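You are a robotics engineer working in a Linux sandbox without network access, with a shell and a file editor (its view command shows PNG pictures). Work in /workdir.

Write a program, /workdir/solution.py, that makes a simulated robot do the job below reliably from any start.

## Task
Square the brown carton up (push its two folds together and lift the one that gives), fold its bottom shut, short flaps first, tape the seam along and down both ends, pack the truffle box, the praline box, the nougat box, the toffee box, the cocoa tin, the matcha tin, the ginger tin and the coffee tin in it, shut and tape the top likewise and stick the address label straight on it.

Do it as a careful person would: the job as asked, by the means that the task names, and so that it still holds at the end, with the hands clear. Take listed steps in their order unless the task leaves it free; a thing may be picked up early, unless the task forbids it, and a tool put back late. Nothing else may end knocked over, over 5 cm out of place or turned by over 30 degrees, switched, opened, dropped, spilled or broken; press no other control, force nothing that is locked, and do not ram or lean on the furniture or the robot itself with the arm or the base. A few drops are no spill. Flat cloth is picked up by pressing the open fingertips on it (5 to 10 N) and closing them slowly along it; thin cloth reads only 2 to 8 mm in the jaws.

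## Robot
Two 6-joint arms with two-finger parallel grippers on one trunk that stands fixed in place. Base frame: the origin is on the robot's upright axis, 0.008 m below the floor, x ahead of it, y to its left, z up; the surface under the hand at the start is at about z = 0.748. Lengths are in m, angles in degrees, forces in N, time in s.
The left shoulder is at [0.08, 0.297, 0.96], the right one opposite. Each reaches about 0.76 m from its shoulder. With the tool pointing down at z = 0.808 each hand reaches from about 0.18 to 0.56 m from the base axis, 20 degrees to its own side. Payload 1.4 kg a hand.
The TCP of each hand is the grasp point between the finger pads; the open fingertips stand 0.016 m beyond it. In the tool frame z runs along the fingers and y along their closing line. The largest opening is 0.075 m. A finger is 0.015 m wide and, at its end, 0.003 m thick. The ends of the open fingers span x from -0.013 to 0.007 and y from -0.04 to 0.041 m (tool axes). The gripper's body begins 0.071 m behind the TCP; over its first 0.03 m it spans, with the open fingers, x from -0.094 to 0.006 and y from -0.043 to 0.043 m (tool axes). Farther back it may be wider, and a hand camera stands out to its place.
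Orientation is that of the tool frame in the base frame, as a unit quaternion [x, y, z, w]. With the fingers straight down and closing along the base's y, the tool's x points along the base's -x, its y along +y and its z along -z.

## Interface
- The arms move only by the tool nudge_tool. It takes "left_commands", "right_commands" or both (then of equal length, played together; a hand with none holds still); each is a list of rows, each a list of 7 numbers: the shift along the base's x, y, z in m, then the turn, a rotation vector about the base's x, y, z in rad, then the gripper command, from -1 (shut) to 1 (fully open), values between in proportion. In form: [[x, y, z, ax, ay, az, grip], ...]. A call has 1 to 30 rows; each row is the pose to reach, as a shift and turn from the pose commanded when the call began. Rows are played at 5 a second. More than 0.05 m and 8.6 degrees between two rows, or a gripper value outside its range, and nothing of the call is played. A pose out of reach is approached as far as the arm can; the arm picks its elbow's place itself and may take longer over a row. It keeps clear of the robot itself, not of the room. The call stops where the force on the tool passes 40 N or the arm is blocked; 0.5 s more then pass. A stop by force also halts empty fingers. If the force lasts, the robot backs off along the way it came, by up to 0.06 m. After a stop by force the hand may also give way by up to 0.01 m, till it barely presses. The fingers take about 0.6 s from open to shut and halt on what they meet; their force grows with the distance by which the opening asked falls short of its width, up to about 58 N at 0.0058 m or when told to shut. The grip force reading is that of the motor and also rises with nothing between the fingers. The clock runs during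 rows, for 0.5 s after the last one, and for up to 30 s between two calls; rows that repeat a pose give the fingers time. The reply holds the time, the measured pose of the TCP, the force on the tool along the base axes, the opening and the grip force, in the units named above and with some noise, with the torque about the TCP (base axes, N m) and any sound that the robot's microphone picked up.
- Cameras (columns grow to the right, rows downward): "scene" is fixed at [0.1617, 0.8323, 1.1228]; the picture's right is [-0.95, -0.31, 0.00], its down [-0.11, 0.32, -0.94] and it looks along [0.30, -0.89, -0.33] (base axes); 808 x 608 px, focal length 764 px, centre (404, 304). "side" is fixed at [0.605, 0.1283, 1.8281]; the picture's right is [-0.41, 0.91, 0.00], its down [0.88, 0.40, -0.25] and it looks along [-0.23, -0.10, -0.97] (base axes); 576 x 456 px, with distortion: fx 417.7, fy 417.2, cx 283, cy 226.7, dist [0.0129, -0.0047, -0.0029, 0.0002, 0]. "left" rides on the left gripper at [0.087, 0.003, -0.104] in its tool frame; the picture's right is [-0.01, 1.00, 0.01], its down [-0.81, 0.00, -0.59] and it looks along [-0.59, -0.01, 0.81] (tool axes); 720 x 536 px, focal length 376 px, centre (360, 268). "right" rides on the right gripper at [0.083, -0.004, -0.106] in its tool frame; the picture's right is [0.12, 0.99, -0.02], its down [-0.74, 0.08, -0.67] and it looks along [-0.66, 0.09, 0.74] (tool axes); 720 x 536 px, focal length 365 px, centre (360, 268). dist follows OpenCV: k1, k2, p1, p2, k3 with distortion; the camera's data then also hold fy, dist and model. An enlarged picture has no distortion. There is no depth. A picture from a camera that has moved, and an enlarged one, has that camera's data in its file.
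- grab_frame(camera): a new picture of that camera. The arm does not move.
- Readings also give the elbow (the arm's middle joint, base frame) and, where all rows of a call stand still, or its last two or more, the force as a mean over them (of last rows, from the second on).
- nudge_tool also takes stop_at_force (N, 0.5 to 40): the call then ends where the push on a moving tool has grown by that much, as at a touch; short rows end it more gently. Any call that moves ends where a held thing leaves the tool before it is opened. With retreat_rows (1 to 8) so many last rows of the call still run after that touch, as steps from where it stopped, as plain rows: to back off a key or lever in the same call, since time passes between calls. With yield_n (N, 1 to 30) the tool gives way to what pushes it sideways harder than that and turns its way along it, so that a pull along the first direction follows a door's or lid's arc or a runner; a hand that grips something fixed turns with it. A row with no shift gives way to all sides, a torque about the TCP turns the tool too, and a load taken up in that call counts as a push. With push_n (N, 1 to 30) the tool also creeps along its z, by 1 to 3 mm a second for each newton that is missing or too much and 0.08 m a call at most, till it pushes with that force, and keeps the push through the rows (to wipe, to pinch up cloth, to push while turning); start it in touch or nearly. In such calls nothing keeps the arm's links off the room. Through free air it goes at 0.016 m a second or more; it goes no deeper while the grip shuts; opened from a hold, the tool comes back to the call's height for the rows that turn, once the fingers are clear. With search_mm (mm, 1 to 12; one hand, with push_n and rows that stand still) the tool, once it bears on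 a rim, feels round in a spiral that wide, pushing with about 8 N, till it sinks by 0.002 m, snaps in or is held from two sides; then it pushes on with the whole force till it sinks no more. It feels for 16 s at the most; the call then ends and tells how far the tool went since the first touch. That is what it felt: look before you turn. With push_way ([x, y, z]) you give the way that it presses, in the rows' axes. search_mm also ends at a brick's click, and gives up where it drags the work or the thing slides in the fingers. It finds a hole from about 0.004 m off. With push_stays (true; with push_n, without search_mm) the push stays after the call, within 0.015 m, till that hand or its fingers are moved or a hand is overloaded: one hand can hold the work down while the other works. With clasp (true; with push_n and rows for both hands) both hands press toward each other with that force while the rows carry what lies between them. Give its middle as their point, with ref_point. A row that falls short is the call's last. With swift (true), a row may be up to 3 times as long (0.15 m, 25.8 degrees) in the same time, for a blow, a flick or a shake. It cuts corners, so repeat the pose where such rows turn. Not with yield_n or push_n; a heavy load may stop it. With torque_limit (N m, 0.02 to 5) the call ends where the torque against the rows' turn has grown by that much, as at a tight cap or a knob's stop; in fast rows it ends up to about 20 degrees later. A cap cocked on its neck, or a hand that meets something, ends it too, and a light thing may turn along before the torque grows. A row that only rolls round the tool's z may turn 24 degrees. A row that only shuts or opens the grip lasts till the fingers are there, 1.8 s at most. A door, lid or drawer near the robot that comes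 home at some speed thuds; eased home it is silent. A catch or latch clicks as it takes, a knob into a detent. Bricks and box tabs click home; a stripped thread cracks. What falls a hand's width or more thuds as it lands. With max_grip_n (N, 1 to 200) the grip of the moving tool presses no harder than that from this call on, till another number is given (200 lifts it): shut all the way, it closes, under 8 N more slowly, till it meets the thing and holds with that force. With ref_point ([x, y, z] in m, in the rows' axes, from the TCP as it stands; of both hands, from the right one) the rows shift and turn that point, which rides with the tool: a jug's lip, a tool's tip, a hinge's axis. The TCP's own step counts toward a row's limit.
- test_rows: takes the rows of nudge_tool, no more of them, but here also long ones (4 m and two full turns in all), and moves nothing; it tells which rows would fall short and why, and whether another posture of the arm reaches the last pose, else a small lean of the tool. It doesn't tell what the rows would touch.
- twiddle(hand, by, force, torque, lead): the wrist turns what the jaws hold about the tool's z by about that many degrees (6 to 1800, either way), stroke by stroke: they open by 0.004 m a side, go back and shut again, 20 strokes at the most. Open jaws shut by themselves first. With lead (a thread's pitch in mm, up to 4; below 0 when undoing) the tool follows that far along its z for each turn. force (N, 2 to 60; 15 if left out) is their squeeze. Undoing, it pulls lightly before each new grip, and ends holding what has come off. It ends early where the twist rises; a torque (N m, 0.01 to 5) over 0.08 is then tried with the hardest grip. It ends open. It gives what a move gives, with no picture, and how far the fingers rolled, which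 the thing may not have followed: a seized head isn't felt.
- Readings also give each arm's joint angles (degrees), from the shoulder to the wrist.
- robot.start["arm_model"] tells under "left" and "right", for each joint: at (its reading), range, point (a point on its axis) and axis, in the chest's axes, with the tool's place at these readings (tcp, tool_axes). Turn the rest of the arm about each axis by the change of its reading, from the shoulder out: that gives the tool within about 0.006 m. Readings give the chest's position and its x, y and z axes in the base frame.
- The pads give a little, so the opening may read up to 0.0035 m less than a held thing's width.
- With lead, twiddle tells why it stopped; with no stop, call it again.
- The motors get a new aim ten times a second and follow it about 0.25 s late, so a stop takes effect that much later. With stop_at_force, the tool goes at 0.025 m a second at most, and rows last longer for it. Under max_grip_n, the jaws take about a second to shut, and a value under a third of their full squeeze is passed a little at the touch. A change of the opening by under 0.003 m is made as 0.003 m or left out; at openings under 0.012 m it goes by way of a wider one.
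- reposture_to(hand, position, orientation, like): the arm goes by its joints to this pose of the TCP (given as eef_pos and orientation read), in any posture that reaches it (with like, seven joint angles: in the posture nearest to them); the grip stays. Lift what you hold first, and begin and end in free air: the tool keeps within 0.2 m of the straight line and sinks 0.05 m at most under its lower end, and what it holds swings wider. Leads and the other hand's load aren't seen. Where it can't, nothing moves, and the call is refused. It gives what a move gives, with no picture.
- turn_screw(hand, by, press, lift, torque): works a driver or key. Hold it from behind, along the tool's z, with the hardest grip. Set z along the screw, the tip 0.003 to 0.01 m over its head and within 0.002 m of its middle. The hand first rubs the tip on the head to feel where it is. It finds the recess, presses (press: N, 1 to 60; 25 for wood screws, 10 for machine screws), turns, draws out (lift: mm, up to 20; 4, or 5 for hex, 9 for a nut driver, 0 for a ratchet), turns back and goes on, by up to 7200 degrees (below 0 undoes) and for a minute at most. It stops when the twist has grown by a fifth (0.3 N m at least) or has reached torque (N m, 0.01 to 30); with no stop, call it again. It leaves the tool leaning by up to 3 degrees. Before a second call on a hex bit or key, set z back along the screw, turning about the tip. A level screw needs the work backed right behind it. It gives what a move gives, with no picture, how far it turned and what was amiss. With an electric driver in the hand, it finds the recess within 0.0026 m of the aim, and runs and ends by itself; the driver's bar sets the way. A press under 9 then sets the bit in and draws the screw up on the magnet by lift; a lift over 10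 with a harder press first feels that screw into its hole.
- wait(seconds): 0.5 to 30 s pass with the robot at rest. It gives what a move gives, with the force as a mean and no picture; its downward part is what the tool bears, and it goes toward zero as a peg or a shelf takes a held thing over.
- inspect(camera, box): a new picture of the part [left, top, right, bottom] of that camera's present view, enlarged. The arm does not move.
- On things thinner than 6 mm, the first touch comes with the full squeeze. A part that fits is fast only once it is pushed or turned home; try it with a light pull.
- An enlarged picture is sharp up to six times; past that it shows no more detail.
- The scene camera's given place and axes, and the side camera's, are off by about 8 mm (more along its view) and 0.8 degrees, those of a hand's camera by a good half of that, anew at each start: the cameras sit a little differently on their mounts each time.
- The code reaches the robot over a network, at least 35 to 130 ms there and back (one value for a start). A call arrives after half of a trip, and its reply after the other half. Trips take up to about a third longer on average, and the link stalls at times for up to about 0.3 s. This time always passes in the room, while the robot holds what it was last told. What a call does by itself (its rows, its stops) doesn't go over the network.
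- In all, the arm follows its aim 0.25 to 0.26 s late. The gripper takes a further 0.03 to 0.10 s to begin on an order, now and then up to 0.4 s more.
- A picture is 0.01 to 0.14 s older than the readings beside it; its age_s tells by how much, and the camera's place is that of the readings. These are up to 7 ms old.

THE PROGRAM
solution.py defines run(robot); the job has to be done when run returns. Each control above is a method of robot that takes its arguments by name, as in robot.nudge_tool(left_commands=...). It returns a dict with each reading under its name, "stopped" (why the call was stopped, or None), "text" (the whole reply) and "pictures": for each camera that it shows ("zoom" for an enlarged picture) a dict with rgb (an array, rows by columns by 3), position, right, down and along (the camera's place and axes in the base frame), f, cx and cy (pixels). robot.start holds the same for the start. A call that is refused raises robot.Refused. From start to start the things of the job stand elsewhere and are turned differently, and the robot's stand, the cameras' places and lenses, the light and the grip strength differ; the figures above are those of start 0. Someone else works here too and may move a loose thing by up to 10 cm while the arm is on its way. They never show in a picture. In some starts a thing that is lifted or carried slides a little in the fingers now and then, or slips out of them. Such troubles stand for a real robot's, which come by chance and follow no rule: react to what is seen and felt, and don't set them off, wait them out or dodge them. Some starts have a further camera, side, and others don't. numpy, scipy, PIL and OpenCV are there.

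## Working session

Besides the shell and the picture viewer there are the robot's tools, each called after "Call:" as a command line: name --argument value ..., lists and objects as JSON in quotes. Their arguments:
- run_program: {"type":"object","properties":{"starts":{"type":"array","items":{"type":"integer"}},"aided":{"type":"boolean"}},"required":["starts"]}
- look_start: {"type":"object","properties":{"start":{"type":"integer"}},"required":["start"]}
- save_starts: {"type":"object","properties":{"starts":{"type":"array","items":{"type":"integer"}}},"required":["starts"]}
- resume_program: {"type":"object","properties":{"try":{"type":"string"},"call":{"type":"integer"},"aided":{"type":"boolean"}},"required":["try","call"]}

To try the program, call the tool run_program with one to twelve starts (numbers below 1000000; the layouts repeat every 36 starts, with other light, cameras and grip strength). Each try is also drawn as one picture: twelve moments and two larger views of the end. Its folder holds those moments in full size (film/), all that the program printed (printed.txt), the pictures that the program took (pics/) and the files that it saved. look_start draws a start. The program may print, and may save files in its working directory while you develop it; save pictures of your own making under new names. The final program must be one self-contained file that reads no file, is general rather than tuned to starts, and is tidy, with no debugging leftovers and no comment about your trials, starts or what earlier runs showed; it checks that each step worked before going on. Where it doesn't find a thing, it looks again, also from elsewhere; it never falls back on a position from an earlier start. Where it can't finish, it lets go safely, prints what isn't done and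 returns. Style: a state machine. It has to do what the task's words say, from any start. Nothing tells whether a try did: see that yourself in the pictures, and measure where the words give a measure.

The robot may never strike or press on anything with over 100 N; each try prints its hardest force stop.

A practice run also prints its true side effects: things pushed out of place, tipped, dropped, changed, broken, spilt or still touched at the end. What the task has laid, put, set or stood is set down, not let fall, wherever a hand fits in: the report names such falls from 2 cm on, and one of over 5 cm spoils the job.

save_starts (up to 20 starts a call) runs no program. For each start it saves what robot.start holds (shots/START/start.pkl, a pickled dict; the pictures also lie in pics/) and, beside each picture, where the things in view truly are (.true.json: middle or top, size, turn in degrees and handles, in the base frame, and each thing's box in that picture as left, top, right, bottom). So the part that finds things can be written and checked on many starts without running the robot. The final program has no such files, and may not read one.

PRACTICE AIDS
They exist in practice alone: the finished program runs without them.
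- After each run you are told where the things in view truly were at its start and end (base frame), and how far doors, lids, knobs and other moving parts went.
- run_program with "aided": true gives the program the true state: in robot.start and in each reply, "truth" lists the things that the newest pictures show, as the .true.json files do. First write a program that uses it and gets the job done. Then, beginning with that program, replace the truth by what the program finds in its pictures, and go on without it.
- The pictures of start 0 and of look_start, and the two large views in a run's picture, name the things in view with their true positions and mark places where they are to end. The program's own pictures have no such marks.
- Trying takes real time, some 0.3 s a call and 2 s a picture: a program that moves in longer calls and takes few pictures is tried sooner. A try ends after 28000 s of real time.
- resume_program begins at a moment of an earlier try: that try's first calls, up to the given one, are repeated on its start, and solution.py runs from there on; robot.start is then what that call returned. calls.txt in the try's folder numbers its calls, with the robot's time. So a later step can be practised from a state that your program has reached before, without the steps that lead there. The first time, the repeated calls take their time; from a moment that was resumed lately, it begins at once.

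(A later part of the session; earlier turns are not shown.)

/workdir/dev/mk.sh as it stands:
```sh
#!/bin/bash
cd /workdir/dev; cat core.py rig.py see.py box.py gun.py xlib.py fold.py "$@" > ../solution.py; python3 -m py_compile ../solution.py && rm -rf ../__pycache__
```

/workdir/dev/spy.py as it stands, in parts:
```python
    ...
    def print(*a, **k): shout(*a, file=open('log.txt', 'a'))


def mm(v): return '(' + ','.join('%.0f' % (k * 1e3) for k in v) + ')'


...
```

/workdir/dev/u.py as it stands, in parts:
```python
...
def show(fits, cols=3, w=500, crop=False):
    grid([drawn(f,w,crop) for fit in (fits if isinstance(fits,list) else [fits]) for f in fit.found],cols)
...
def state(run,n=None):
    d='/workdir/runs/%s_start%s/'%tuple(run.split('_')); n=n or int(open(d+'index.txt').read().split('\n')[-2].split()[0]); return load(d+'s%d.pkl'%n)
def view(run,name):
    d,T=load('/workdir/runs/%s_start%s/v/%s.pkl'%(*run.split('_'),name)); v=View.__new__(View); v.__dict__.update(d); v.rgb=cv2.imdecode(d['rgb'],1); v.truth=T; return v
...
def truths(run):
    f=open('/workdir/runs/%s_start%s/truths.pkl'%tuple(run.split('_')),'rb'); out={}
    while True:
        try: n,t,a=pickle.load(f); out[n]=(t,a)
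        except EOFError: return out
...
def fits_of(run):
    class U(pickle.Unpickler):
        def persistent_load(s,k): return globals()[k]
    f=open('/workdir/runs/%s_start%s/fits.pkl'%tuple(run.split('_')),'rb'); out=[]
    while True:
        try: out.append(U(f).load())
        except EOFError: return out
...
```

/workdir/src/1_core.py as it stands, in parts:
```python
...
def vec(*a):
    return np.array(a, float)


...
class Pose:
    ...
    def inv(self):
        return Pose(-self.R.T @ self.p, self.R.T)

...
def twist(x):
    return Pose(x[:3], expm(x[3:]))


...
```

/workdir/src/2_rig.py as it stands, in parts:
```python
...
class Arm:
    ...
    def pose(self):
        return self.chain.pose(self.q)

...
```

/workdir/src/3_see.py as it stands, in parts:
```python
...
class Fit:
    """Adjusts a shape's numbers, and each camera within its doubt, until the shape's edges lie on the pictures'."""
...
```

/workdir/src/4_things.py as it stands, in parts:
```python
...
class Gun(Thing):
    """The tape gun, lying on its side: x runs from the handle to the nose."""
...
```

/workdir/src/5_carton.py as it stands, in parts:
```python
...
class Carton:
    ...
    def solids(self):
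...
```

View /tmp/g.png

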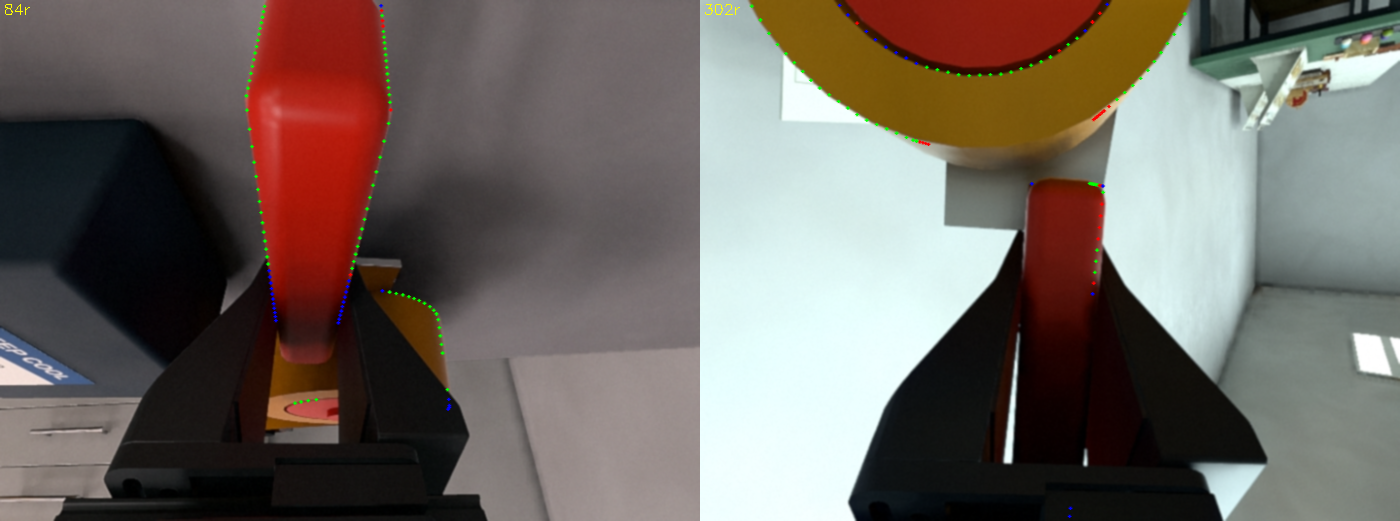

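```bash
cd /workdir; dev/q <<'E'
from u import *
def gripfit(thing,arm,v,grip,d):
    hand=arm.chain.pose(v.read_q+arm.errors[:6])
    return Fit(lambda x: thing.solids(hand@twist(x)@grip.inv()), np.zeros(6), d, [v], (40,28,18,12,8,5,4,3), 9)
for r,n,name in (('090_50',83,('091_50','84r')),('090_46',301,('092_46','302r'))):
    job=state(r,n)
    for t,vd in ((.003,1),(.002,.3),(.001,.3),(.0005,.2)):
        v=view(*name); v.doubt=v.doubt*vd
        f=gripfit(job.gun,job.right,v,job.right.grip,(t,.001,t,.01,.12,.01))
        print(t,mm(f.x[:3]),np.degrees(f.x[3:]).round(1),'%.2f'%f.share, mm(job.right.grip@twist(f.x)@job.right.grip.inv()@Gun.ROLLER-Gun.ROLLER), mm(job.right.grip@twist(f.x)@job.right.grip.inv()@vec(.036,.0095,.052)-(.036,.0095,.052)))
F=[]
for run in ('090_51','090_52','090_43','090_39'):
    d='/workdir/runs/%s_start%s/'%tuple(run.split('_')); S=[int(l.split()[0]) for l in open(d+'index.txt')]; out=[]
    for f in fits_of(run):
        if f[5]=='pack' and f[0][0].endswith('l'):
            n=int(f[0][0][:-1]); j=state(run,min(k for k in S if k>n)); j0=state(run,max(k for k in S if k<n)); k=sum(g.packed for g in j0.goods)
            g=next((a for a,b in zip(j.goods,j0.goods) if a.packed and not b.packed),None)
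            v=view(run,f[0][0])
            if not g or truths(run)[max(m for m in truths(run) if m<n)][1][0][1]<.03: continue
            v.doubt=v.doubt*.3
            ft=gripfit(g,j.left,v,j.left.grip,(.006,.001,.004,.01,.08,.01)); F.append(ft)
            out.append('%s%.0f %.1f/%d'%(mm(ft.x[[0,2]]),np.degrees(ft.x[4]),ft.share,ft.count))
    print(run,' | '.join(out))
show(F[:8],4,400,True)
E
```

```text
0.003 (-1,-0,0) [ 0.1  6.3 -0.1] 0.70 (0,0,-22) (3,0,-11)
0.002 (-1,-0,0) [ 0.1  6.3 -0. ] 0.68 (1,0,-22) (4,-0,-11)
0.001 (-1,-0,0) [-0.   6.3  0. ] 0.69 (0,-0,-23) (3,-0,-11)
0.0005 (-0,-0,-0) [0.  6.4 0.2] 0.35 (-1,-1,-23) (2,-1,-11)
0.003 (4,-0,2) [ 0.  -6.2  0. ] 0.49 (4,0,-21) (7,0,-9)
0.002 (4,-0,1) [ 0.  -8.2  0. ] 0.42 (3,0,-26) (7,0,-11)
0.001 (-0,-0,0) [-0.   0.1 -0. ] 0.05 (-0,0,0) (-0,0,0)
0.0005 (0,0,-0) [0.  0.2 0. ] 0.03 (-0,-0,1) (-0,-0,0)
090_51 (-2,-0)-0 0.8/41 | (-0,-0)-0 0.4/24 | (0,0)-0 0.9/49 | (-1,-2)-1 0.8/45 | (-2,-1)-1 0.3/12 | (-3,-1)-0 0.5/19 | (-2,0)1 0.3/14 | (2,-3)-1 0.7/37
090_52 (-1,1)-0 0.8/34 | (-4,2)-0 0.8/30 | (-0,0)-0 0.2/11 | (-2,1)-0 0.8/32 | (-1,-0)-0 0.1/3 | (-2,-1)-1 0.3/9 | (-2,-0)1 0.5/20 | (1,0)-1 0.7/32
090_43 (-1,-0)-0 0.4/16 | (-1,0)0 0.2/9 | (-1,-0)-1 0.4/16 | (2,2)1 0.5/21 | (1,0)0 0.1/5 | (-1,-1)-0 0.2/8 | (1,0)1 0.3/14 | (1,-0)0 0.7/37
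090_39 (-0,1)0 0.5/19 | (-1,-1)-0 0.8/28 | (1,3)0 0.7/27 | (-3,-1)-1 0.2/10 | (-1,0)1 0.5/13 | (-1,-1)0 0.4/17 | (-4,-1)-0 0.5/20 | (1,0)0 0.5/27
```

View /tmp/g.png

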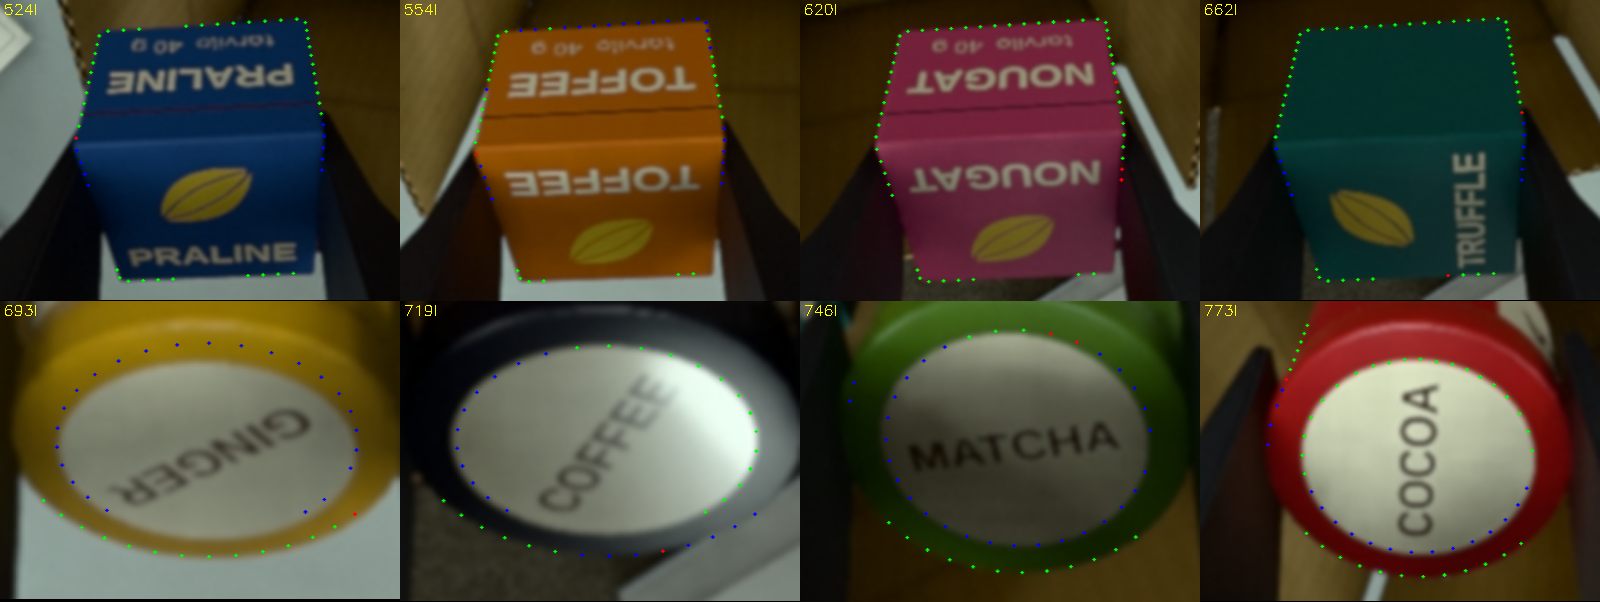

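```bash
cd /workdir; wc -l src/*; ls runs | tail -20; cat src/mk.sh
```

```text
   314 src/1_core.py
   281 src/2_rig.py
   297 src/3_see.py
   189 src/4_things.py
    85 src/5_carton.py
   346 src/6_plans.py
   220 src/7_cell.py
   331 src/8_moving.py
   469 src/90_work.py
   276 src/91_job.py
     6 src/mk.sh
  2814 total
083_start8
083_start9
084_start0
085_start0
086_start8
087_start5
088_start5
089_start5
090_start38
090_start39
090_start40
090_start43
090_start46
090_start47
090_start50
090_start51
090_start52
090_start53
091_start50
092_start46
#!/bin/sh
# mk.sh            -> clean final program
# mk.sh 'python'   -> with the development layer and these extra lines
cd /workdir; cat src/[0-9]*.py > solution.py
if [ $# -gt 0 ]; then cat dev/spy.py >> solution.py; printf '%s\n' "$@" >> solution.py; fi
python3 -m py_compile solution.py
```

```bash
cd /workdir; cat src/91_job.py
```

```text
# ---------------------------------------------------------------- the job

class Job(Worker):
    """The state machine. Each state does one step, or finds it done, and names the next state."""
    STEPS = ('squaring the carton', 'folding its bottom', 'taping its bottom', 'packing the goods', 'folding its top',
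             'taping its top', 'sticking the label on')
    WAY_OUT = {'give_up': 'clear_hands', 'return_gun': 'clear_hands', 'clear_hands': None}

    def __init__(self, robot):
        super().__init__(robot)
        self.state, self.done, self.visits, self.failures = 'survey', 0, Counter(), Counter()
        self.resume, self.given_up, self.creased, self.jams = None, False, {}, 0

    @property
    def stage(self):
        """What visits and failures are counted by."""
        return self.state, self.done, sum(good.packed for good in self.goods)

    def care(self, usual):
        """1 for the usual number of visits to a state, and less as it has to make do."""
        return np.interp(self.visits[self.stage], (usual, usual + 6), (1, .1))

    def observe(self):
        likely, self.likely = self.likely, []
        return self.see_carton(*likely)

    @property
    def place(self):
        """Where the carton is to stand for the step at hand."""
        return self.places[np.clip(self.done - 2, 0, 2)]

    def set_right(self, fitness):
        """Slide the carton back to its place if it has strayed too far. Tells whether it had."""
        strayed = fitness(self.carton) < .35 * fitness(self.place)
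        if strayed:
            self.slide(self.carton.placed(self.place.foot, self.place.pose.yaw))
            self.observe()
        return strayed

    def survey(self):
        views = self.calibrate()
        missing = [thing for thing in [self.card, self.feeder, self.gun, *self.goods] if not self.find(thing, views)]
        for thing in missing:
            arm = self.left if isinstance(thing, Good) else self.right
            if thing is not self.card:
                self.search(thing, arm, self.carton.foot + vec(.05, arm.side * .33, 0))
        return 'prepare'

    def prepare(self):
        """While the carton lies flat, put the gun and the goods out of the way of the work."""
        self.places = [self.work_place(Carton(closed=closed), packing) for closed, packing in ((False, False), (True, True), (True, False))]
        zone = self.course()
        self.reserved = np.vstack([zone, zone_of(*self.places, wider=.06)])
        if self.make_room(zone):
            return 'prepare'
        if not self.gun_turned:
            self.turn_gun(zone)
        return 'square'

    def square(self):
        carton = self.observe()
        if not carton.lying or carton.corner > 45:
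            return 'stand'
        self.open_up(1.25 + .15 * min(self.failures[self.stage], 2))
        return 'square'

    def stand(self):
        """Bring the carton upright and square to where it can be shut."""
        carton, care = self.carton, self.care(4)
        if carton.lying and carton.corner < 45:
            return 'square'
        square = not carton.lying and abs(carton.corner - 90) < 10 - 4 * care
        if square and self.fit_for_shutting(carton) > .5 * care * self.fit_for_shutting(self.place):
            self.done, self.creased, self.jams = max(self.done, 1), {}, 0
            return 'fold'
        if carton.lying or carton.closed or not self.true_up(self.place):
            self.carry_toward(self.place, care)
        self.observe()
        return 'stand'

    def proud_flap(self):
        """The short flap that may be in the long ones' way: one that could not be squeezed home, after jams each in turn."""
        ends = sorted(ENDS, key=lambda side: -self.creased.get(side, 0))
        doubtful = self.jams or self.creased.get(ends[0], 0) > PROUD
        return ends[self.jams // 2 % 2] if doubtful and self.failures[self.stage] < 3 else None

    def fold(self):
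        carton = self.carton
        if carton.lying:
            return 'stand'
        if self.set_right(self.fit_for_shutting):
            return 'fold'
        standing = [side for side, fold in carton.folds.items() if fold < (45 if side in ENDS else 36)]
        fresh = [side for side in ENDS if side not in self.creased and max(carton.folds[long] for long in SIDES) < 10]
        if standing and standing[0] in ENDS:
            self.bend(standing[0])
        elif fresh:
            self.creased[fresh[0]] = self.crease(fresh[0], .012 if carton.closed or self.jams else .017)
        elif not standing:
            self.done = 5 if carton.closed else 2
            return 'tape'
        elif not self.bend(standing[0], self.proud_flap() if standing[1:] else None):
            self.creased, self.jams = self.creased if carton.closed or self.jams else {}, self.jams + 1
        self.observe()
        return 'fold'

    def tape(self):
        if self.set_right(self.fit_for_taping):
            return 'tape'
        self.make_room(zone_of(taping_plan().best(self.right, self.carton.pose, self.fixed())))
        if self.gun_step(self.gun.pose, True).merit <= 0:
            self.turn_gun()
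        self.take_gun(True)
        self.roll_tape()
        return 'check_tape'

    def check_tape(self):
        if self.right.held:
            self.lay_gun(self.gun.pose)
        carton = self.observe()
        if min(carton.folds[side] for side in SIDES) < 78:
            return 'fold'
        if self.bare_spots():
            print('The tape is missing in places.')
            if self.visits[self.stage] < 3 + self.failures[('tape', *self.stage[1:])]:
                return 'tape'
        self.done = 6 if carton.closed else 3
        return 'label' if carton.closed else 'gather'

    def gather(self):
        """Fetch the far goods while the carton is not in the arm's way."""
        far = [good for good in self.by_distance(self.goods) if norm((good.pose.p - self.left.chain.base)[:2]) > .52]
        if not far or self.visits[self.stage] > 12 or self.failures[self.stage] > 3:
            return 'turn_over'
        self.shift_good(far[0], zone_of(self.place, wider=.02))
        return 'gather'

    def turn_over(self):
        if self.observe().closed:
            return 'set_up'
        self.tip_over(self.place)
        return 'turn_over'

    def set_up(self):
        """Bring the carton, open end up, to where it can be packed."""
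        care = self.care(3)
        if not self.carton.lying and self.fit_for_packing(self.carton) > .65 * care * self.fit_for_packing(self.place):
            return 'pack'
        self.carry_toward(self.place, care)
        self.observe()
        return 'set_up'

    def pack(self):
        waiting = [good for good in self.goods if not good.packed]
        if not waiting:
            self.observe()
            self.done = 4
            return 'stand'
        place = PLACES[-len(waiting)]
        goods = self.by_distance(good for good in waiting if isinstance(good, place[0]))
        merits = {tilt: self.packing(self.carton, place, tilt).merit for tilt in tilts(place)}
        if max(merits.values()) <= 0:
            return 'set_up'
        for beside in PLACES[:-len(waiting)] if self.blocked[place] else ():
            if beside[:2] == (Box, place[1]):
                aims = self.enter(beside, max(merits, key=merits.get), 0)
                self.thread(aims[:4])
                self.shove(aims)
        choices = [(merit, (good, tilt)) for tilt, merit in merits.items() if merit > .6 * max(merits.values())
                   for good in goods if not good.lying]
        choice = pick_best(choices, lambda choice, least: self.picking(*choice, OFF_MIDDLE, least=max(least, .3)).merit)
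        if choice:
            self.stow(choice[0], place, choice[1])
        else:
            self.shift_good(goods[0])
        return 'pack'

    def label(self):
        merit, *how = self.labelling(self.observe())
        if merit < (.72 if self.visits[self.stage] < 3 else .1) and not self.right.held:
            goal = self.sliding_goal(self.carton, lambda goal, least: self.labelling(goal, least / .6)[0] * .6, 2)
            if self.labelling(goal)[0] > merit * 1.2:
                self.slide(goal)
                return 'label'
        check(how, 'the hands cannot bring the label to the carton')
        self.stick_label(*how)
        carton, label = self.observe(), Label('label')
        check(label.refine(self.views, carton.pose @ how[3]), 'the label is not on the carton')
        if abs(wrap(label.pose.yaw - carton.pose.yaw, 180)) > 8:
            print('The label is stuck on askew.')
        self.done = 7
        return 'return_gun'

    @property
    def gun_is_back(self):
        home = self.gun_home
        return not home or not self.right.held and norm(self.gun.pose.p - home.p) < .04 and angle(self.gun.pose.R, home.R) < 23

    def return_gun(self):
        if self.gun_is_back:
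            return 'clear_hands'
        pose, merit = self.home_for_gun(self.carton)
        if not self.right.held and self.gun_step(self.gun.pose, False).merit <= 0:
            self.turn_gun()
        elif merit > .3:
            if not self.right.held:
                self.take_gun(False)
            self.lay_gun(pose)
            self.confirm(self.gun, self.right)
        else:
            self.slide(self.sliding_goal(self.observe(), lambda goal, _: self.home_for_gun(goal)[1] * 1.5))
            self.observe()
        return 'return_gun'

    def clear_hands(self):
        self.travel({arm: raised(arm, arm.side * 30) for arm in self.arms if not arm.held}, self.blocks(), Arm.FULL)
        return None

    def draw_back(self):
        """After a trouble: take all force off, let go of what is not carried, and raise the hands."""
        for arm in self.arms:
            arm.relax()
            arm.aim, arm.busy = Aim(arm.pose), False
            if arm.held and arm.width < arm.held.WIDTHS[0]:
                arm.held.dropped, arm.held = True, None
        self.go({arm: arm.aim.exerting(opening=None if arm.held else min(arm.width + .02, Arm.FULL)) for arm in self.arms}, hold=2)
        for arm in self.arms:
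            start, other = arm.aim.pose, self.other(arm).balls()
            least = min(gap_between(arm.balls(), other)[0] - .005, -.005)
            way = list(takewhile(lambda pose: arm.reach(pose) > 0 and gap_between(arm.balls(arm.solve(pose)[0]), other)[0] > least, (
                start.back(.02 * (not arm.held)) + Z * z for z in np.linspace(0, max(TABLE_ABOUT + .22 - start.p[2], .05), 9))))
            if way:
                self.go({arm: way}, speed=.07)
        return 'take_stock' if self.table and not self.given_up else self.resume

    def take_stock(self):
        if self.left.held:
            self.set_good_aside()
        self.observe()
        return self.resume

    def give_up(self):
        """Put down whatever the hands hold."""
        if self.left.held:
            self.set_good_aside()
        if self.right.held is self.gun:
            self.lay_gun(self.gun.pose)
        return 'return_gun' if self.table else None

    def step(self):
        """Do one state. One that fails is taken up again; one that keeps failing leads to the way out."""
        state, stage = self.state, self.stage
        self.visits[stage] += 1
        try:
            check(self.visits[stage] < 30, 'there is no headway')
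            self.state = getattr(self, state)()
        except (Trouble, ValueError, ArithmeticError, cv2.error) as trouble:
            print(f'{state}: {trouble}')
            self.failures[stage] += 1
            if state not in ('draw_back', 'take_stock'):
                self.resume = 'check_tape' if state == 'tape' else state
            if self.failures[stage] > 5:
                self.resume, self.given_up = self.resume and self.WAY_OUT.get(self.resume, 'give_up'), True
            self.state = self.resume if state == 'draw_back' else 'draw_back'

    def run(self):
        while self.state:
            self.step()
        left = self.STEPS[self.done:] + ('putting the tape gun back',) * (not self.gun_is_back)
        print('Not done: ' + ', '.join(left) + '.' if left else 'The carton is packed, taped and labelled.')


def run(robot):
    Job(robot).run()
```

```bash
cd /workdir; sed -n 1,250p src/90_work.py
```

```text
# ---------------------------------------------------------------- working on the carton

FLOOR = BOARD - WALL
PLACES = [(Box, x, y, FLOOR) for x in (-.031, .03) for y in (.02, -.02)] + [(Tin, x, 0, FLOOR) for x in (-.031, .03)] + [
    (Tin, 0, y, FLOOR + Good.HEIGHT) for y in (.039, -.039)]
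PROUD = .023
PACKING_RANGE, SHUTTING_RANGE = ((.42, .05), -120), (((.43, -.125), -46), ((.47, -.125), -44))


def tilts(place):
    """The tilts of the hand at which it fits between the short flaps, with a good at this place."""
    return (9, 11) if place[1] else (-8, -4)


class Worker(Mover):
    """Squares, folds, tapes, tips, packs and labels."""

    # where the work is done

    def either(self, plan, carton, least=0.):
        return finest(plan.best(arm, carton.pose, self.surroundings(), None, least) for arm in self.arms)

    def holding(self, carton, grip=gun_grip(True)):
        """The left hand's steps while the gun goes along: it holds the flaps shut, then the carton steady."""
        steps = []
        for plan, part, wider in ((shutting_plan(), TAPING[:4], 0), (dab_plan(*STEADY), TAPING[3:], .025)):
            hand = np.vstack([hand_balls(Arm.FULL) + (0, 0, 0, wider), self.gun.balls(grip.inv())])
            gun = Step(1, self.right, [rolling(grip, *k).within(carton.pose) for k in part], hand)
            steps.append(plan.best(self.left, carton.pose, self.fixed(), gun.swept))
        return steps

    def fit_for_taping(self, carton, least=0.):
        merit = self.room_for(carton)
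        if merit > least:
            merit = min(merit, taping_plan().best(self.right, carton.pose, self.fixed(), None, least).merit)
        return min(merit, *(step.merit for step in self.holding(carton))) if merit > least else merit

    def fit_for_shutting(self, carton, least=0.):
        """How well the hands can fold and tape a carton that stands like this."""
        merit = self.fit_for_taping(carton, least)
        for plan in [*map(edge_plan, ENDS + SIDES), *map(squeeze_plan, ENDS)]:
            if merit > least:
                merit = min(merit, self.either(plan, carton, least).merit)
        return merit

    def packing(self, carton, place, tilt, least=0.):
        return packing_plan(tilt, *place[1:], place[0] is Box).best(self.left, carton.pose, self.surroundings(), None, least)

    def fit_for_packing(self, carton, least=0.):
        merit = self.room_for(carton)
        for place in PLACES:
            if merit > least:
                merit = min(merit, finest(self.packing(carton, place, tilt, least / 2.5) for tilt in tilts(place)).merit * 2.5)
        return merit

    def work_place(self, carton, packing):
        """The best place for the carton to be shut in, or packed in. It is best amid the range that the arms allow."""
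        fitness, (middle, usual), (far, turn) = (self.fit_for_packing, PACKING_RANGE, (2, 600)) if packing else (
            self.fit_for_shutting, SHUTTING_RANGE[carton.closed], (.25, 40))
        others, choices = np.vstack([self.gun.balls(self.gun.pose)[::4, :3]] + [good.pose.p for good in self.goods if not good.packed]), []
        for foot, change in product(self.grid((.28, .58), (-.22, .3), .015), np.linspace(-1, 1, 9) * (40 if packing else 12)):
            crowd = (Block(flat(foot, usual + change), (LONG / 2, SHORT / 2, 1)).distance(others) < .05).sum()
            choices.append((1 - .05 * crowd - norm(foot[:2] - middle) / far - abs(change) / turn, (foot, usual + change)))
        place = pick_best(choices, lambda place, least: fitness(carton.placed(*place), least), .6)
        check(place, 'there is no place to work on the carton')
        return carton.placed(*place)

    # squaring

    def squaring(self, blocks):
        """Both hands' steps, and the carton as it will lie after them."""
        carton = self.carton
        fold = carton.pose @ (vec(-LONG / 2, 0, -WALL / 2) - heading(carton.corner) * SHORT / 2)
        base, start = flat((*fold[:2], self.table.z), carton.pose.yaw), round(carton.corner) if carton.corner > 6 else 2
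        options = [[squaring_plan(arm.side, off, start).best(arm, base, self.table.blocks(.011) + blocks[1:]) for arm in self.arms]
                   for off in (0, -.02, .02, -.035, .035)]
        return (max(options, key=lambda steps: round(min(step.merit for step in steps) * 4 + .4)),
                carton.changed(None, 75).placed(base @ (X * .18), base.yaw, True))

    def course(self):
        """The room that it takes to square the flat carton, stand it up and work on it."""
        steps, carton = self.squaring(self.fixed())
        check(min(step.merit for step in steps) > 0, 'the hands do not reach the folds')
        parts = [*steps, carton]
        while carton.lying:
            carton, steps, stages = self.next_rest(carton, self.places[0])
            parts += steps + stages
            check(len(parts) < 25, 'there is no way to stand the carton up')
        for a, b in zip([carton] + self.places, self.places):
            parts += [between(a.facing(b.pose.yaw), b, share) for share in (.25, .5, .75, 1)]
        return np.vstack([zone_of(*parts, wider=.012), [(*self.feeder.pose @ (-X * far), .03) for far in (.05, .09, .13)]])

    def open_up(self, harder):
        """Push the two folds together, lift the right one, and bend the walls over so that they stay up."""
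        carton, (left, right) = self.carton, self.arms
        steps, opened = self.squaring(self.fixed())
        check(min(step.merit for step in steps) > 0, 'the hands do not reach the folds')
        self.make_room(zone_of(*steps))
        self.approach(*steps, opening=0)
        self.confirm_carton()
        ways = {step.arm: step.aims for step in steps}
        if carton.corner < 6:
            self.go({arm: (way[1] + Z * (self.table.z - (way[1].pose @ way[1].at)[2] - .004)).exerting(-Z * 4)
                     for arm, way in ways.items()}, speed=.03, hold=2)
            ways = {arm: [aim + Z * ((arm.pose @ arm.aim.at)[2] - self.table.z) for aim in way] for arm, way in ways.items()}
        self.go({arm: way[1] for arm, way in ways.items()}, speed=.03, hold=1)
        self.settle(left, right, tolerance=.001)
        along = carton.pose.R[:, 0]
        self.go({arm: way[2].exerting() + along * arm.side * .006 for arm, way in ways.items()}, speed=.03, hold=1)
        for first, last, share in ((2, 3, .35), (2, 4, harder), (4, 7, 1)):
            self.go({arm: [aim.exerting(aim.force * share) for aim in way[first:last]] for arm, way in ways.items()}, speed=.035, hold=1)
            if abs((left.lag() - right.lag()) @ along) > .025:
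                self.go({arm: [aim.exerting() for aim in way[last - 1::-1]] for arm, way in ways.items()}, speed=.05)
                raise Trouble('the folds did not give')
        self.go({arm: way[7:] for arm, way in ways.items()}, speed=.045, hold=15)
        self.go({right: ways[right][:-len(BENDING) - 1:-1]}, speed=.04)
        self.back_off({right: along * .1}, .04)
        self.carton, self.likely = opened, [carton, opened.changed(None, 35).placed(opened.foot, carton.pose.yaw, True)]
        self.back_off({left: -left.aim.pose.R[:, 2] * .03, right: Z * .05})

    def shearing(self, target, sides, shift, turn, least=0.):
        """Both hands' steps that shear the tube past square by two flaps and bring it back to a target, and its stages."""
        carton, steps = self.carton, []
        over, last = (139, 94) if carton.corner < 90 else (75, 87)
        start, end = (np.r_[k.foot, k.pose.yaw, corner] for k, corner in ((carton, carton.corner), (target, last)))
        middle = np.r_[end[:3] + shift, end[3] + turn, over]
        stages = [carton.changed(None, k[4]).placed(k[:3], k[3]) for k in (start, *np.linspace(start, middle, 5), *np.linspace(middle, end, 4)[1:])]
        merit, model = min(map(self.room_for, stages[3:])) * 2, Carton(corner=round(carton.corner))
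        for arm, side in zip(self.arms, sides):
            if merit <= least:
                return [Step()], stages
            frames = [stage.hinge(side)[0] @ model.hinge(side)[0].inv() for stage in stages]
            other = Step(1, self.left, steps[0].aims[:2], steps[0].hand).swept if steps else None
            steps.append(pinch_plan(side, model.corner, (0,) * 8).best(arm, frames, self.surroundings(), other, least))
            merit = min(merit, steps[-1].merit)
        steps[0].merit = min(merit, ease(gap_between(*(step.balls for step in steps)).min())) if merit > 0 else merit
        return steps, stages

    def true_up(self, target):
        """Bend the standing tube's creases till it stays square, and set it at a target. Tells whether the hands could."""
        choices = [(1 - math.hypot(x, y) * 2 - abs(turn + 30) / 300, (sides, vec(x, y, 0), turn)) for sides, x, y, turn in product(
            (('back', 'right'), ('back', 'front'), ('left', 'right'), ('left', 'front')), (-.04, 0, .04), (-.04, 0, .04), (0, -15, -30, -45))]
        choice = pick_best(choices, lambda choice, least: self.shearing(target, *choice, least)[0][0].merit, .7)
        if not choice:
            return False
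        steps, stages = self.shearing(target, *choice)
        self.make_room(zone_of(*steps, *stages))
        self.pinch(*steps)
        self.carton, self.likely = stages[-1], [self.carton]
        self.go({step.arm: step.aims[2:6] for step in steps}, speed=.07, spin=25, hold=5)
        self.go({step.arm: step.aims[6:] for step in steps}, speed=.06, spin=20, hold=2)
        self.unpinch(*self.arms)
        return True

    # folding

    def keep_down(self, end, side):
        """One hand keeps a short flap down. Returns the other hand's step that bends a long flap over it."""
        carton, arm, blocks = self.carton, getattr(self, end), self.surroundings()
        step = edge_plan(side, round(carton.folds[side])).best(self.other(arm), carton.pose, blocks)
        check(step.merit > 0, f'the hands cannot get at the {side} flap')
        keep = keeping_plan(end, side).best(arm, carton.pose, blocks, Step(1, step.arm, step.aims[:-4], step.hand).swept)
        check(keep.merit > 0, f'the hands cannot keep the {end} flap down')
        self.approach(keep, opening=0)
        self.go({arm: keep.aims[1]}, speed=.04, hold=1)
        self.settle(arm, tolerance=.003, tries=2)
        arm.busy = True
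        return step

    def bend(self, side, proud=None):
        """Press a flap down by its free edge, over a short one that may stand proud. Tells whether it went."""
        carton = self.carton
        step = self.keep_down(proud, side) if proud else self.either(edge_plan(side, round(carton.folds[side])), carton)
        check(step.merit > 0, f'the hands cannot get at the {side} flap')
        arm, other, (above, first, *way) = step.arm, self.other(step.arm), step.aims
        self.approach(step, opening=0)
        self.confirm_carton()
        self.go({arm: first.exerting(-Z * 2)}, speed=.03, hold=1)
        self.carton, self.likely = carton.changed(**{side: 65 if side in ENDS else 45}), [carton]
        jammed = False
        for i, aim in enumerate(way):
            lag = arm.lag()
            jammed = lag[2] < (-.018 if i < len(way) - 3 else -.03)
            if jammed:
                self.likely.append(carton.changed(**{side: 25}))
                break
            if other.busy and i == len(way) - 4:
                self.stand_back(other)
            lag[2] *= i > 2
            arm.urge(.8 * lag)
            self.go({arm: aim}, speed=.05, hold=1)
        arm.relax()
        other.busy = False
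        self.go({arm: [arm.aim.exerting(), arm.aim.exerting() + Z * (above.pose.p[2] - arm.aim.pose.p[2])]}, speed=.045)
        return not jammed

    def stand_back(self, arm):
        """Take one hand away while the other stays at its work."""
        other = self.other(arm)
        self.back_off({arm: Z * .025})
        arm.busy, other.busy = False, True
        self.move(arm, raised(arm, arm.side * 35))
        other.busy = False

    def crease(self, side, opening):
        """Squeeze a short flap against its wall, so that it stays down. Returns how far the jaws closed."""
        step = self.either(squeeze_plan(side), self.carton)
        check(step.merit > 0, f'the hands cannot get at the {side} flap')
        arm, aims = step.arm, step.aims
        self.approach(step, opening=Arm.FULL)
        self.confirm_carton()
        self.go({arm: aims[1:3]}, speed=.05, hold=1)
        check(norm(arm.lag()) < .02, f'the jaws do not get over the {side} wall')
        for width in (.05, .03, opening, opening):
            self.go({arm: aims[3].exerting(opening=width)}, hold=3, max_grip_n=200)
        reached = arm.width
        self.go({arm: [aim.exerting(opening=Arm.FULL) for aim in aims[2::-1]]}, speed=.035)
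        self.carton = self.carton.changed(**{side: 93 if reached < PROUD else 78})
        return reached

    # taping

    def press_roller(self, x, z, pitch, force):
        """Roll the gun to a point of the seam, pressing. The left hand pushes back against it."""
        left, right = self.arms
        aim = rolling(right.grip, x, z, pitch, force).within(self.carton.pose)
        backing, inward = left.aim.exerting(Z * left.aim.force[2] - aim.force * (.5, .5, 0)), unit(aim.force)
        right.urge(inward * (right.shift @ inward) * -.6)
        for _ in range(3):
            stopped, lag = self.go({right: aim, left: backing}, speed=.04, hold=1), right.lag()
            astray = lag - inward * (lag @ inward)
            check(not stopped and abs(lag @ inward) < .025 and norm(astray) < .035, 'the roller left its course')
            right.urge(astray * .5)
            if norm(astray) < .012:
                return
        raise Trouble('the roller is stuck')

    def float_roller(self, pitch, *points):
        """Lead the roller through points close to the carton."""
        arm = self.right
        aims = [rolling(arm.grip, x, z, pitch).within(self.carton.pose) for x, z in points]
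        self.go({arm: aims, self.left: self.left.aim.exerting(Z * self.left.aim.force[2])}, speed=.04, hold=1)
        for _ in range(4):
            if norm(arm.lag()) < .003:
                return
            arm.urge(arm.lag())
            self.play({arm: [arm.aim] * 2})
        check(norm(arm.lag()) < .008, 'the roller does not get round the edge')
```

```bash
cd /workdir; sed -n 250,470p src/90_work.py
```

```text
        check(norm(arm.lag()) < .008, 'the roller does not get round the edge')

    def shut_flaps(self, step):
        """The left hand comes down astride the gap between the long flaps and holds them shut."""
        carton, arm = self.carton, self.left
        gap = carton.pose.R[:, 1] * FLAP / 2 * (sin(carton.folds['front']) - sin(carton.folds['back']))
        aims = [aim + gap * share for aim, share in zip(step.aims, (1, 1, .5, 0, 0, 0))]
        self.approach(Step(1, arm, aims, step.hand), opening=Arm.FULL)
        self.confirm_carton()
        self.go({arm: aims[1:]}, speed=.04, hold=2)
        check(arm.lag()[2] > -.012, 'the long flaps do not shut')
        self.carton, self.likely = carton.changed(**SHUT), [carton]
        shut = self.confirm_carton(.02)
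        check(min(shut.folds[side] for side in SIDES) > 75, 'a long flap is not held down')
        self.carton = shut.changed(**SHUT)

    def roll_tape(self):
        """With the gun in the right hand: hold the long flaps shut and tape up one end, along the seam and down the other."""
        carton, (left, right), wide, high = self.carton, self.arms, AT_WALL + .005, ON_TOP + .004
        hold, steady = self.holding(carton, right.grip)
        check(min(hold.merit, steady.merit) > 0, 'the left hand cannot hold the flaps down')
        self.move(right, rolling(right.grip, *TAPING[0]).within(carton.pose).pose)
        check(right.width > Gun.WIDTHS[0], 'the tape gun slipped from the jaws')
        right.busy, self.heard = True, []
        self.shut_flaps(hold)
        self.float_roller(10, (wide, -TAB))
        for z in (-TAB, -.042, -.025, -.008):
            self.press_roller(AT_WALL, z, 10, -X * 5.5)
        check('rip' in self.heard, 'the tape does not run')
        self.float_roller(10, (wide, -.008), (wide, .01), (.122, high), (.104, high))
        for point in ((.104, ON_TOP, 10), TAPING[3]):
            self.press_roller(*point, -Z * 6)
        self.back_off({left: Z * .03})
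        self.dab(steady.aims[0].within(self.carton.pose @ carton.pose.inv()), 18)
        for point in (*TAPING[4:6], (-.08, ON_TOP, -42), TAPING[6]):
            self.press_roller(*point, -Z * 6)
        self.float_roller(-55, (-.1, high), (-.122, high), (-wide, .012))
        self.float_roller(-55, (-wide, -.01))
        for z in (-.01, -.026, -.042, -TAB):
            self.press_roller(-AT_WALL, z, -55, X * 6)
        self.cut_tape()
        self.back_off({left: Z * .03})
        self.move(left, raised(left, 45))
        self.back_off({right: Z * .08})
        right.busy = False

    def cut_tape(self):
        """Tip the gun onto its blade till the tape has parted, and draw it away."""
        (left, right), self.heard = self.arms, []
        for pitch, force in ((-47, 5), (-41, 6), (-40, 8), (-39, 10), (-38, 11)):
            if 'snap' not in self.heard:
                self.press_roller(-AT_WALL, -TAB, pitch, X * force)
        right.relax()
        self.go({right: rolling(right.grip, -AT_WALL - .03, -TAB, -40).within(self.carton.pose),
                 left: left.aim.exerting(Z * left.aim.force[2])}, speed=.04, hold=1)

    def bare_spots(self):
        """At how many places of its course the tape is seen to be missing. The right hand looks round the far end for that."""
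        carton, arm, end = self.carton, self.right, self.carton.hinge('right')[0]
        self.aim_camera(arm, end.p, lambda q: .06 * norm(q - arm.q) - unit(end.inv() @ arm.chain.pose(q) @ self.mounts[arm].p)[0])
        views, bare = [view for view in self.views if view.arm] + [self.look(arm)], 0
        for point, normal, least in [(vec(x, 0, BOARD), Z, .17) for x in np.linspace(-.09, .09, 5)] + [
                (vec(side * (LONG / 2 + BOARD), 0, z), X * side, least) for side, least in ((1, .09), (-1, .2)) for z in (-.018, -.036)]:
            points, contrasts = carton.pose @ (point + np.outer((-.048, -.043, -.038, -.01, 0, .01, .038, .043, .048), Y)), []
            for view in views:
                pixels = view.project(points)
                if unit(view.pose.p - points[4]) @ carton.pose.R @ normal > .35 and view.shows(points, pixels).all():
                    before, middle, behind = np.log(view.colours(pixels).reshape(3, 3, 3).mean(1) + .035)
                    contrasts.append(min(norm(middle - card) for card in (before, behind, (before + behind) / 2)))
            bare += max(contrasts, default=1) < least
        return bare

    def dab(self, aim, force):
        """The left fingertips come down on a point and press."""
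        self.travel({self.left: aim.pose + Z * .015}, self.blocks(), 0, .012)
        self.settle(self.left)
        self.go({self.left: [aim.exerting(-Z * 2), aim.exerting(-Z * force)]}, speed=.04, hold=2)

    # turning the carton over

    def tipping(self, start, goal, least=0.):
        """Both hands' steps to lift the carton by two points off its middle and lay it on its side."""
        first, last = start.pose @ PIVOT, goal.pose @ vec(0, -PIVOT[1], -WALL - PIVOT[2])
        tall, ahead = math.hypot(SHORT / 2 + BOARD - PIVOT[1], WALL + FLAP + PIVOT[2]), -goal.pose.R[:, 2]
        foot = vec(*last[:2], self.table.z) - ahead * tall * .45
        points = [first, vec(*first[:2], self.table.z + tall + .004), foot + Z * (tall + .01)]
        points += [foot + tall * (Z * cos(a) + ahead * sin(a)) - Z * .004 for a in (5, 15, 27)] + [last - Z * .003]
        frames = [flat(point, (goal if i > 1 else start).pose.yaw) for i, point in enumerate(points)]
        return [pivot_plan(arm.side).best(arm, frames, self.surroundings(), None, least) for arm in self.arms]

    def tip_over(self, target):
        """Lay the carton, which stands on its open flaps, on its side with those toward the robot, or first slide it round for that."""
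        start, model = self.carton, Carton(closed=True)

        def merit(choice, least):
            goal = model.placed(*choice, True)
            value = self.room_for(goal)
            if value > least:
                value = min(value, *(step.merit for step in self.tipping(start, goal, least)))
            if value > least:
                value = min(value, self.fit_for_standing(goal, target, least))
            return value

        choices = [(1 - norm(foot - start.foot) * 2 - abs(turn) / 250, (foot + heading(start.pose.yaw + turn + 90) * .04, start.pose.yaw + turn))
                   for foot in self.grid((.3, .6), (-.2, .2), .03) for turn in range(-75, 16, 15)]
        choice = pick_best(choices, merit, .65)
        if start.pose.yaw > -60 and (not choice or merit(choice, 0) < .4):
            return self.slide(self.sliding_goal(start, lambda goal, _: (start.pose.yaw - goal.pose.yaw) / 50))
        check(choice, 'there is no room to turn the carton over')
        goal = model.placed(*choice, True)
        steps = self.tipping(start, goal)
        self.make_room(zone_of(goal, start.placed((start.foot + goal.foot) / 2, (start.pose.yaw + choice[1]) / 2)))
        inward = {step.arm: [step.arm.side * (goal if i > 1 else start).pose.R[:, 0] for i in range(7)] for step in steps}
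        self.approach(*(Step(1, step.arm, [step.aims[0] + inward[step.arm][0] * -.02]) for step in steps), opening=0)
        self.confirm_carton()
        self.go({step.arm: [step.aims[0], step.aims[0].exerting(inward[step.arm][0] * 8)] for step in steps}, speed=.04, hold=2)
        self.carton, self.likely = goal, [start]
        self.go({step.arm: [aim.exerting(way * 8 + Z * .45) for aim, way in zip(step.aims, inward[step.arm])] for step in steps},
                speed=.05, spin=15, hold=2)
        self.go({step.arm: [step.aims[-1], step.aims[-1] + inward[step.arm][-1] * -.025] for step in steps}, speed=.04)

    # packing

    def enter(self, place, tilt, opening=None):
        """Bring the left hand over a place in the carton. Returns its aims, for the long walls as they are seen from there."""
        step = self.packing(self.carton, place, tilt)
        check(step.merit > 0, 'the hand does not get into the carton')
        self.approach(step, opening=opening)
        across, shift = self.carton.pose.R[:, 1], self.confirm_carton().pose.p - self.carton.pose.p
        return [aim + across * (shift @ across) for aim in step.aims]

    def thread(self, aims):
        """Lead the left hand through aims one by one, making up for what it strays sideways."""
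        for aim in aims:
            self.go({self.left: aim}, speed=.07, hold=1)
            self.left.urge(self.left.lag() * (.6, .6, 0))

    def stow(self, good, place, tilt):
        """Put a good in its place in the carton."""
        arm = self.left
        self.take_good(good, self.picking(good, tilt, OFF_MIDDLE))
        self.lift(arm)
        aims = self.enter(place, tilt)
        check(arm.width > good.WIDTHS[0], f'the {good.name} slipped from the jaws')
        self.thread(aims[:4] + [aims[4].toward(aims[3], .45)])
        if arm.lag()[2] < -.01:
            self.blocked[place] += 1
            if self.blocked[place] < 3:
                self.thread(aims[3::-1])
                raise Trouble(f'something lies where the {good.name} is to go')
        else:
            self.go({arm: aims[4] + Z * (.004 + arm.lag()[2])}, speed=.04, hold=1)
        self.release(arm, arm.width + .009)
        good.packed = True
        self.thread(aims[5:6])
        self.shove(aims)

    def shove(self, aims):
        """Push a box that the hand is over against the long wall, and leave the carton."""
        if aims[6:]:
            self.jaws(self.left, 0)
            self.thread(aims[6:8])
            self.go({self.left: aims[8]}, speed=.04, hold=1)
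            self.left.relax()
            self.go({self.left: aims[8].toward(aims[7], .5)}, speed=.06)
        self.thread(aims[3::-1])

    # labelling

    def labelling(self, carton, least=0.):
        """A merit; the steps that take the label, lay it on a long flap and hold it there; its place on the carton and in the jaws."""
        blocks, best, (left, right) = self.surroundings(), (least,), self.arms
        for skew, turn in product(range(-60, 31, 10), (1, -1)):
            grip = label_grip(skew * turn, turn)
            if right.held and angle(grip.R, right.grip.R) > 1:
                continue
            take = label_plan(skew * turn, turn, False).best(right, self.feeder.pose + Z * Feeder.HEIGHT, blocks + carton.blocks())
            worth = min(take.merit * 1.4, 1) * (1.6 - abs(skew) / 200)
            for place in (flat((0, y, BOARD), yaw) for y, yaw in product((-.04, .04), (180, 0)) if worth > 0):
                lay = label_plan(skew * turn, turn, True).best(right, carton.pose @ place, blocks + carton.blocks(SIDES), None, best[0] / worth)
                if lay.merit > 0:
                    hold = dab_plan(tuple((place @ (X * .035))[:2].round(3))).best(left, carton.pose, blocks, lay.swept)
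                    if worth * min(lay.merit, hold.merit) > best[0]:
                        best = worth * min(lay.merit, hold.merit), take, lay, hold, place, grip
        return best

    def take_label(self, step):
        arm = self.right
        self.aim_camera(arm, self.feeder.pose.p + Z * Feeder.HEIGHT, lambda q: norm(q - arm.solve(step.aims[0].pose)[0]))
        slip = self.confirm(self.feeder, arm)
        near, there, bent, *off = (aim.within(slip) for aim in step.aims)
        self.approach(Step(1, arm, [near, there], step.hand), opening=.036)
        self.go({arm: there}, speed=.04, hold=1)
        check(norm(arm.lag()) < .008, 'the jaws do not get onto the label')
        self.settle(arm, tries=2)
        self.play({arm: [there.toward(bent, share).exerting(opening=opening) for share, opening in (
            (0, .028), (0, .02), (0, .016), (.2, .016), (.4, .012), (.6, .012), (.75, .008), (.9, .004), *[(1, 0)] * 4)]}, max_grip_n=200)
        self.go({arm: off}, speed=.04, hold=1)

    def stick_label(self, take, lay, hold, place, grip):
        """Take the label from its feeder, lay it on the carton and press it down."""
        left, right = self.arms
        if not right.held:
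            self.take_label(take)
            right.held, right.grip = Label('label'), grip
        self.move(right, lay.aims[0].pose + Z * .02)
        self.go({right: lay.aims[0]}, speed=.04, hold=1)
        self.settle(right)
        self.go({right: lay.aims[1:-3]}, speed=.03, hold=1)
        right.held, right.busy = None, True
        self.dab(hold.aims[0], 6)
        self.jaws(right, .012, hold=3)
        self.go({right: lay.aims[-3:]}, speed=.03)
        self.stand_back(right)
        for along in (.018, 0, -.018, -.038):
            self.back_off({left: Z * .025})
            press = dab_plan(tuple((place @ (X * along))[:2].round(3))).best(left, self.carton.pose, self.surroundings())
            check(press.merit > 0, 'the hand cannot press the label down')
            self.dab(press.aims[0], 6)
        self.back_off({left: Z * .025})
```

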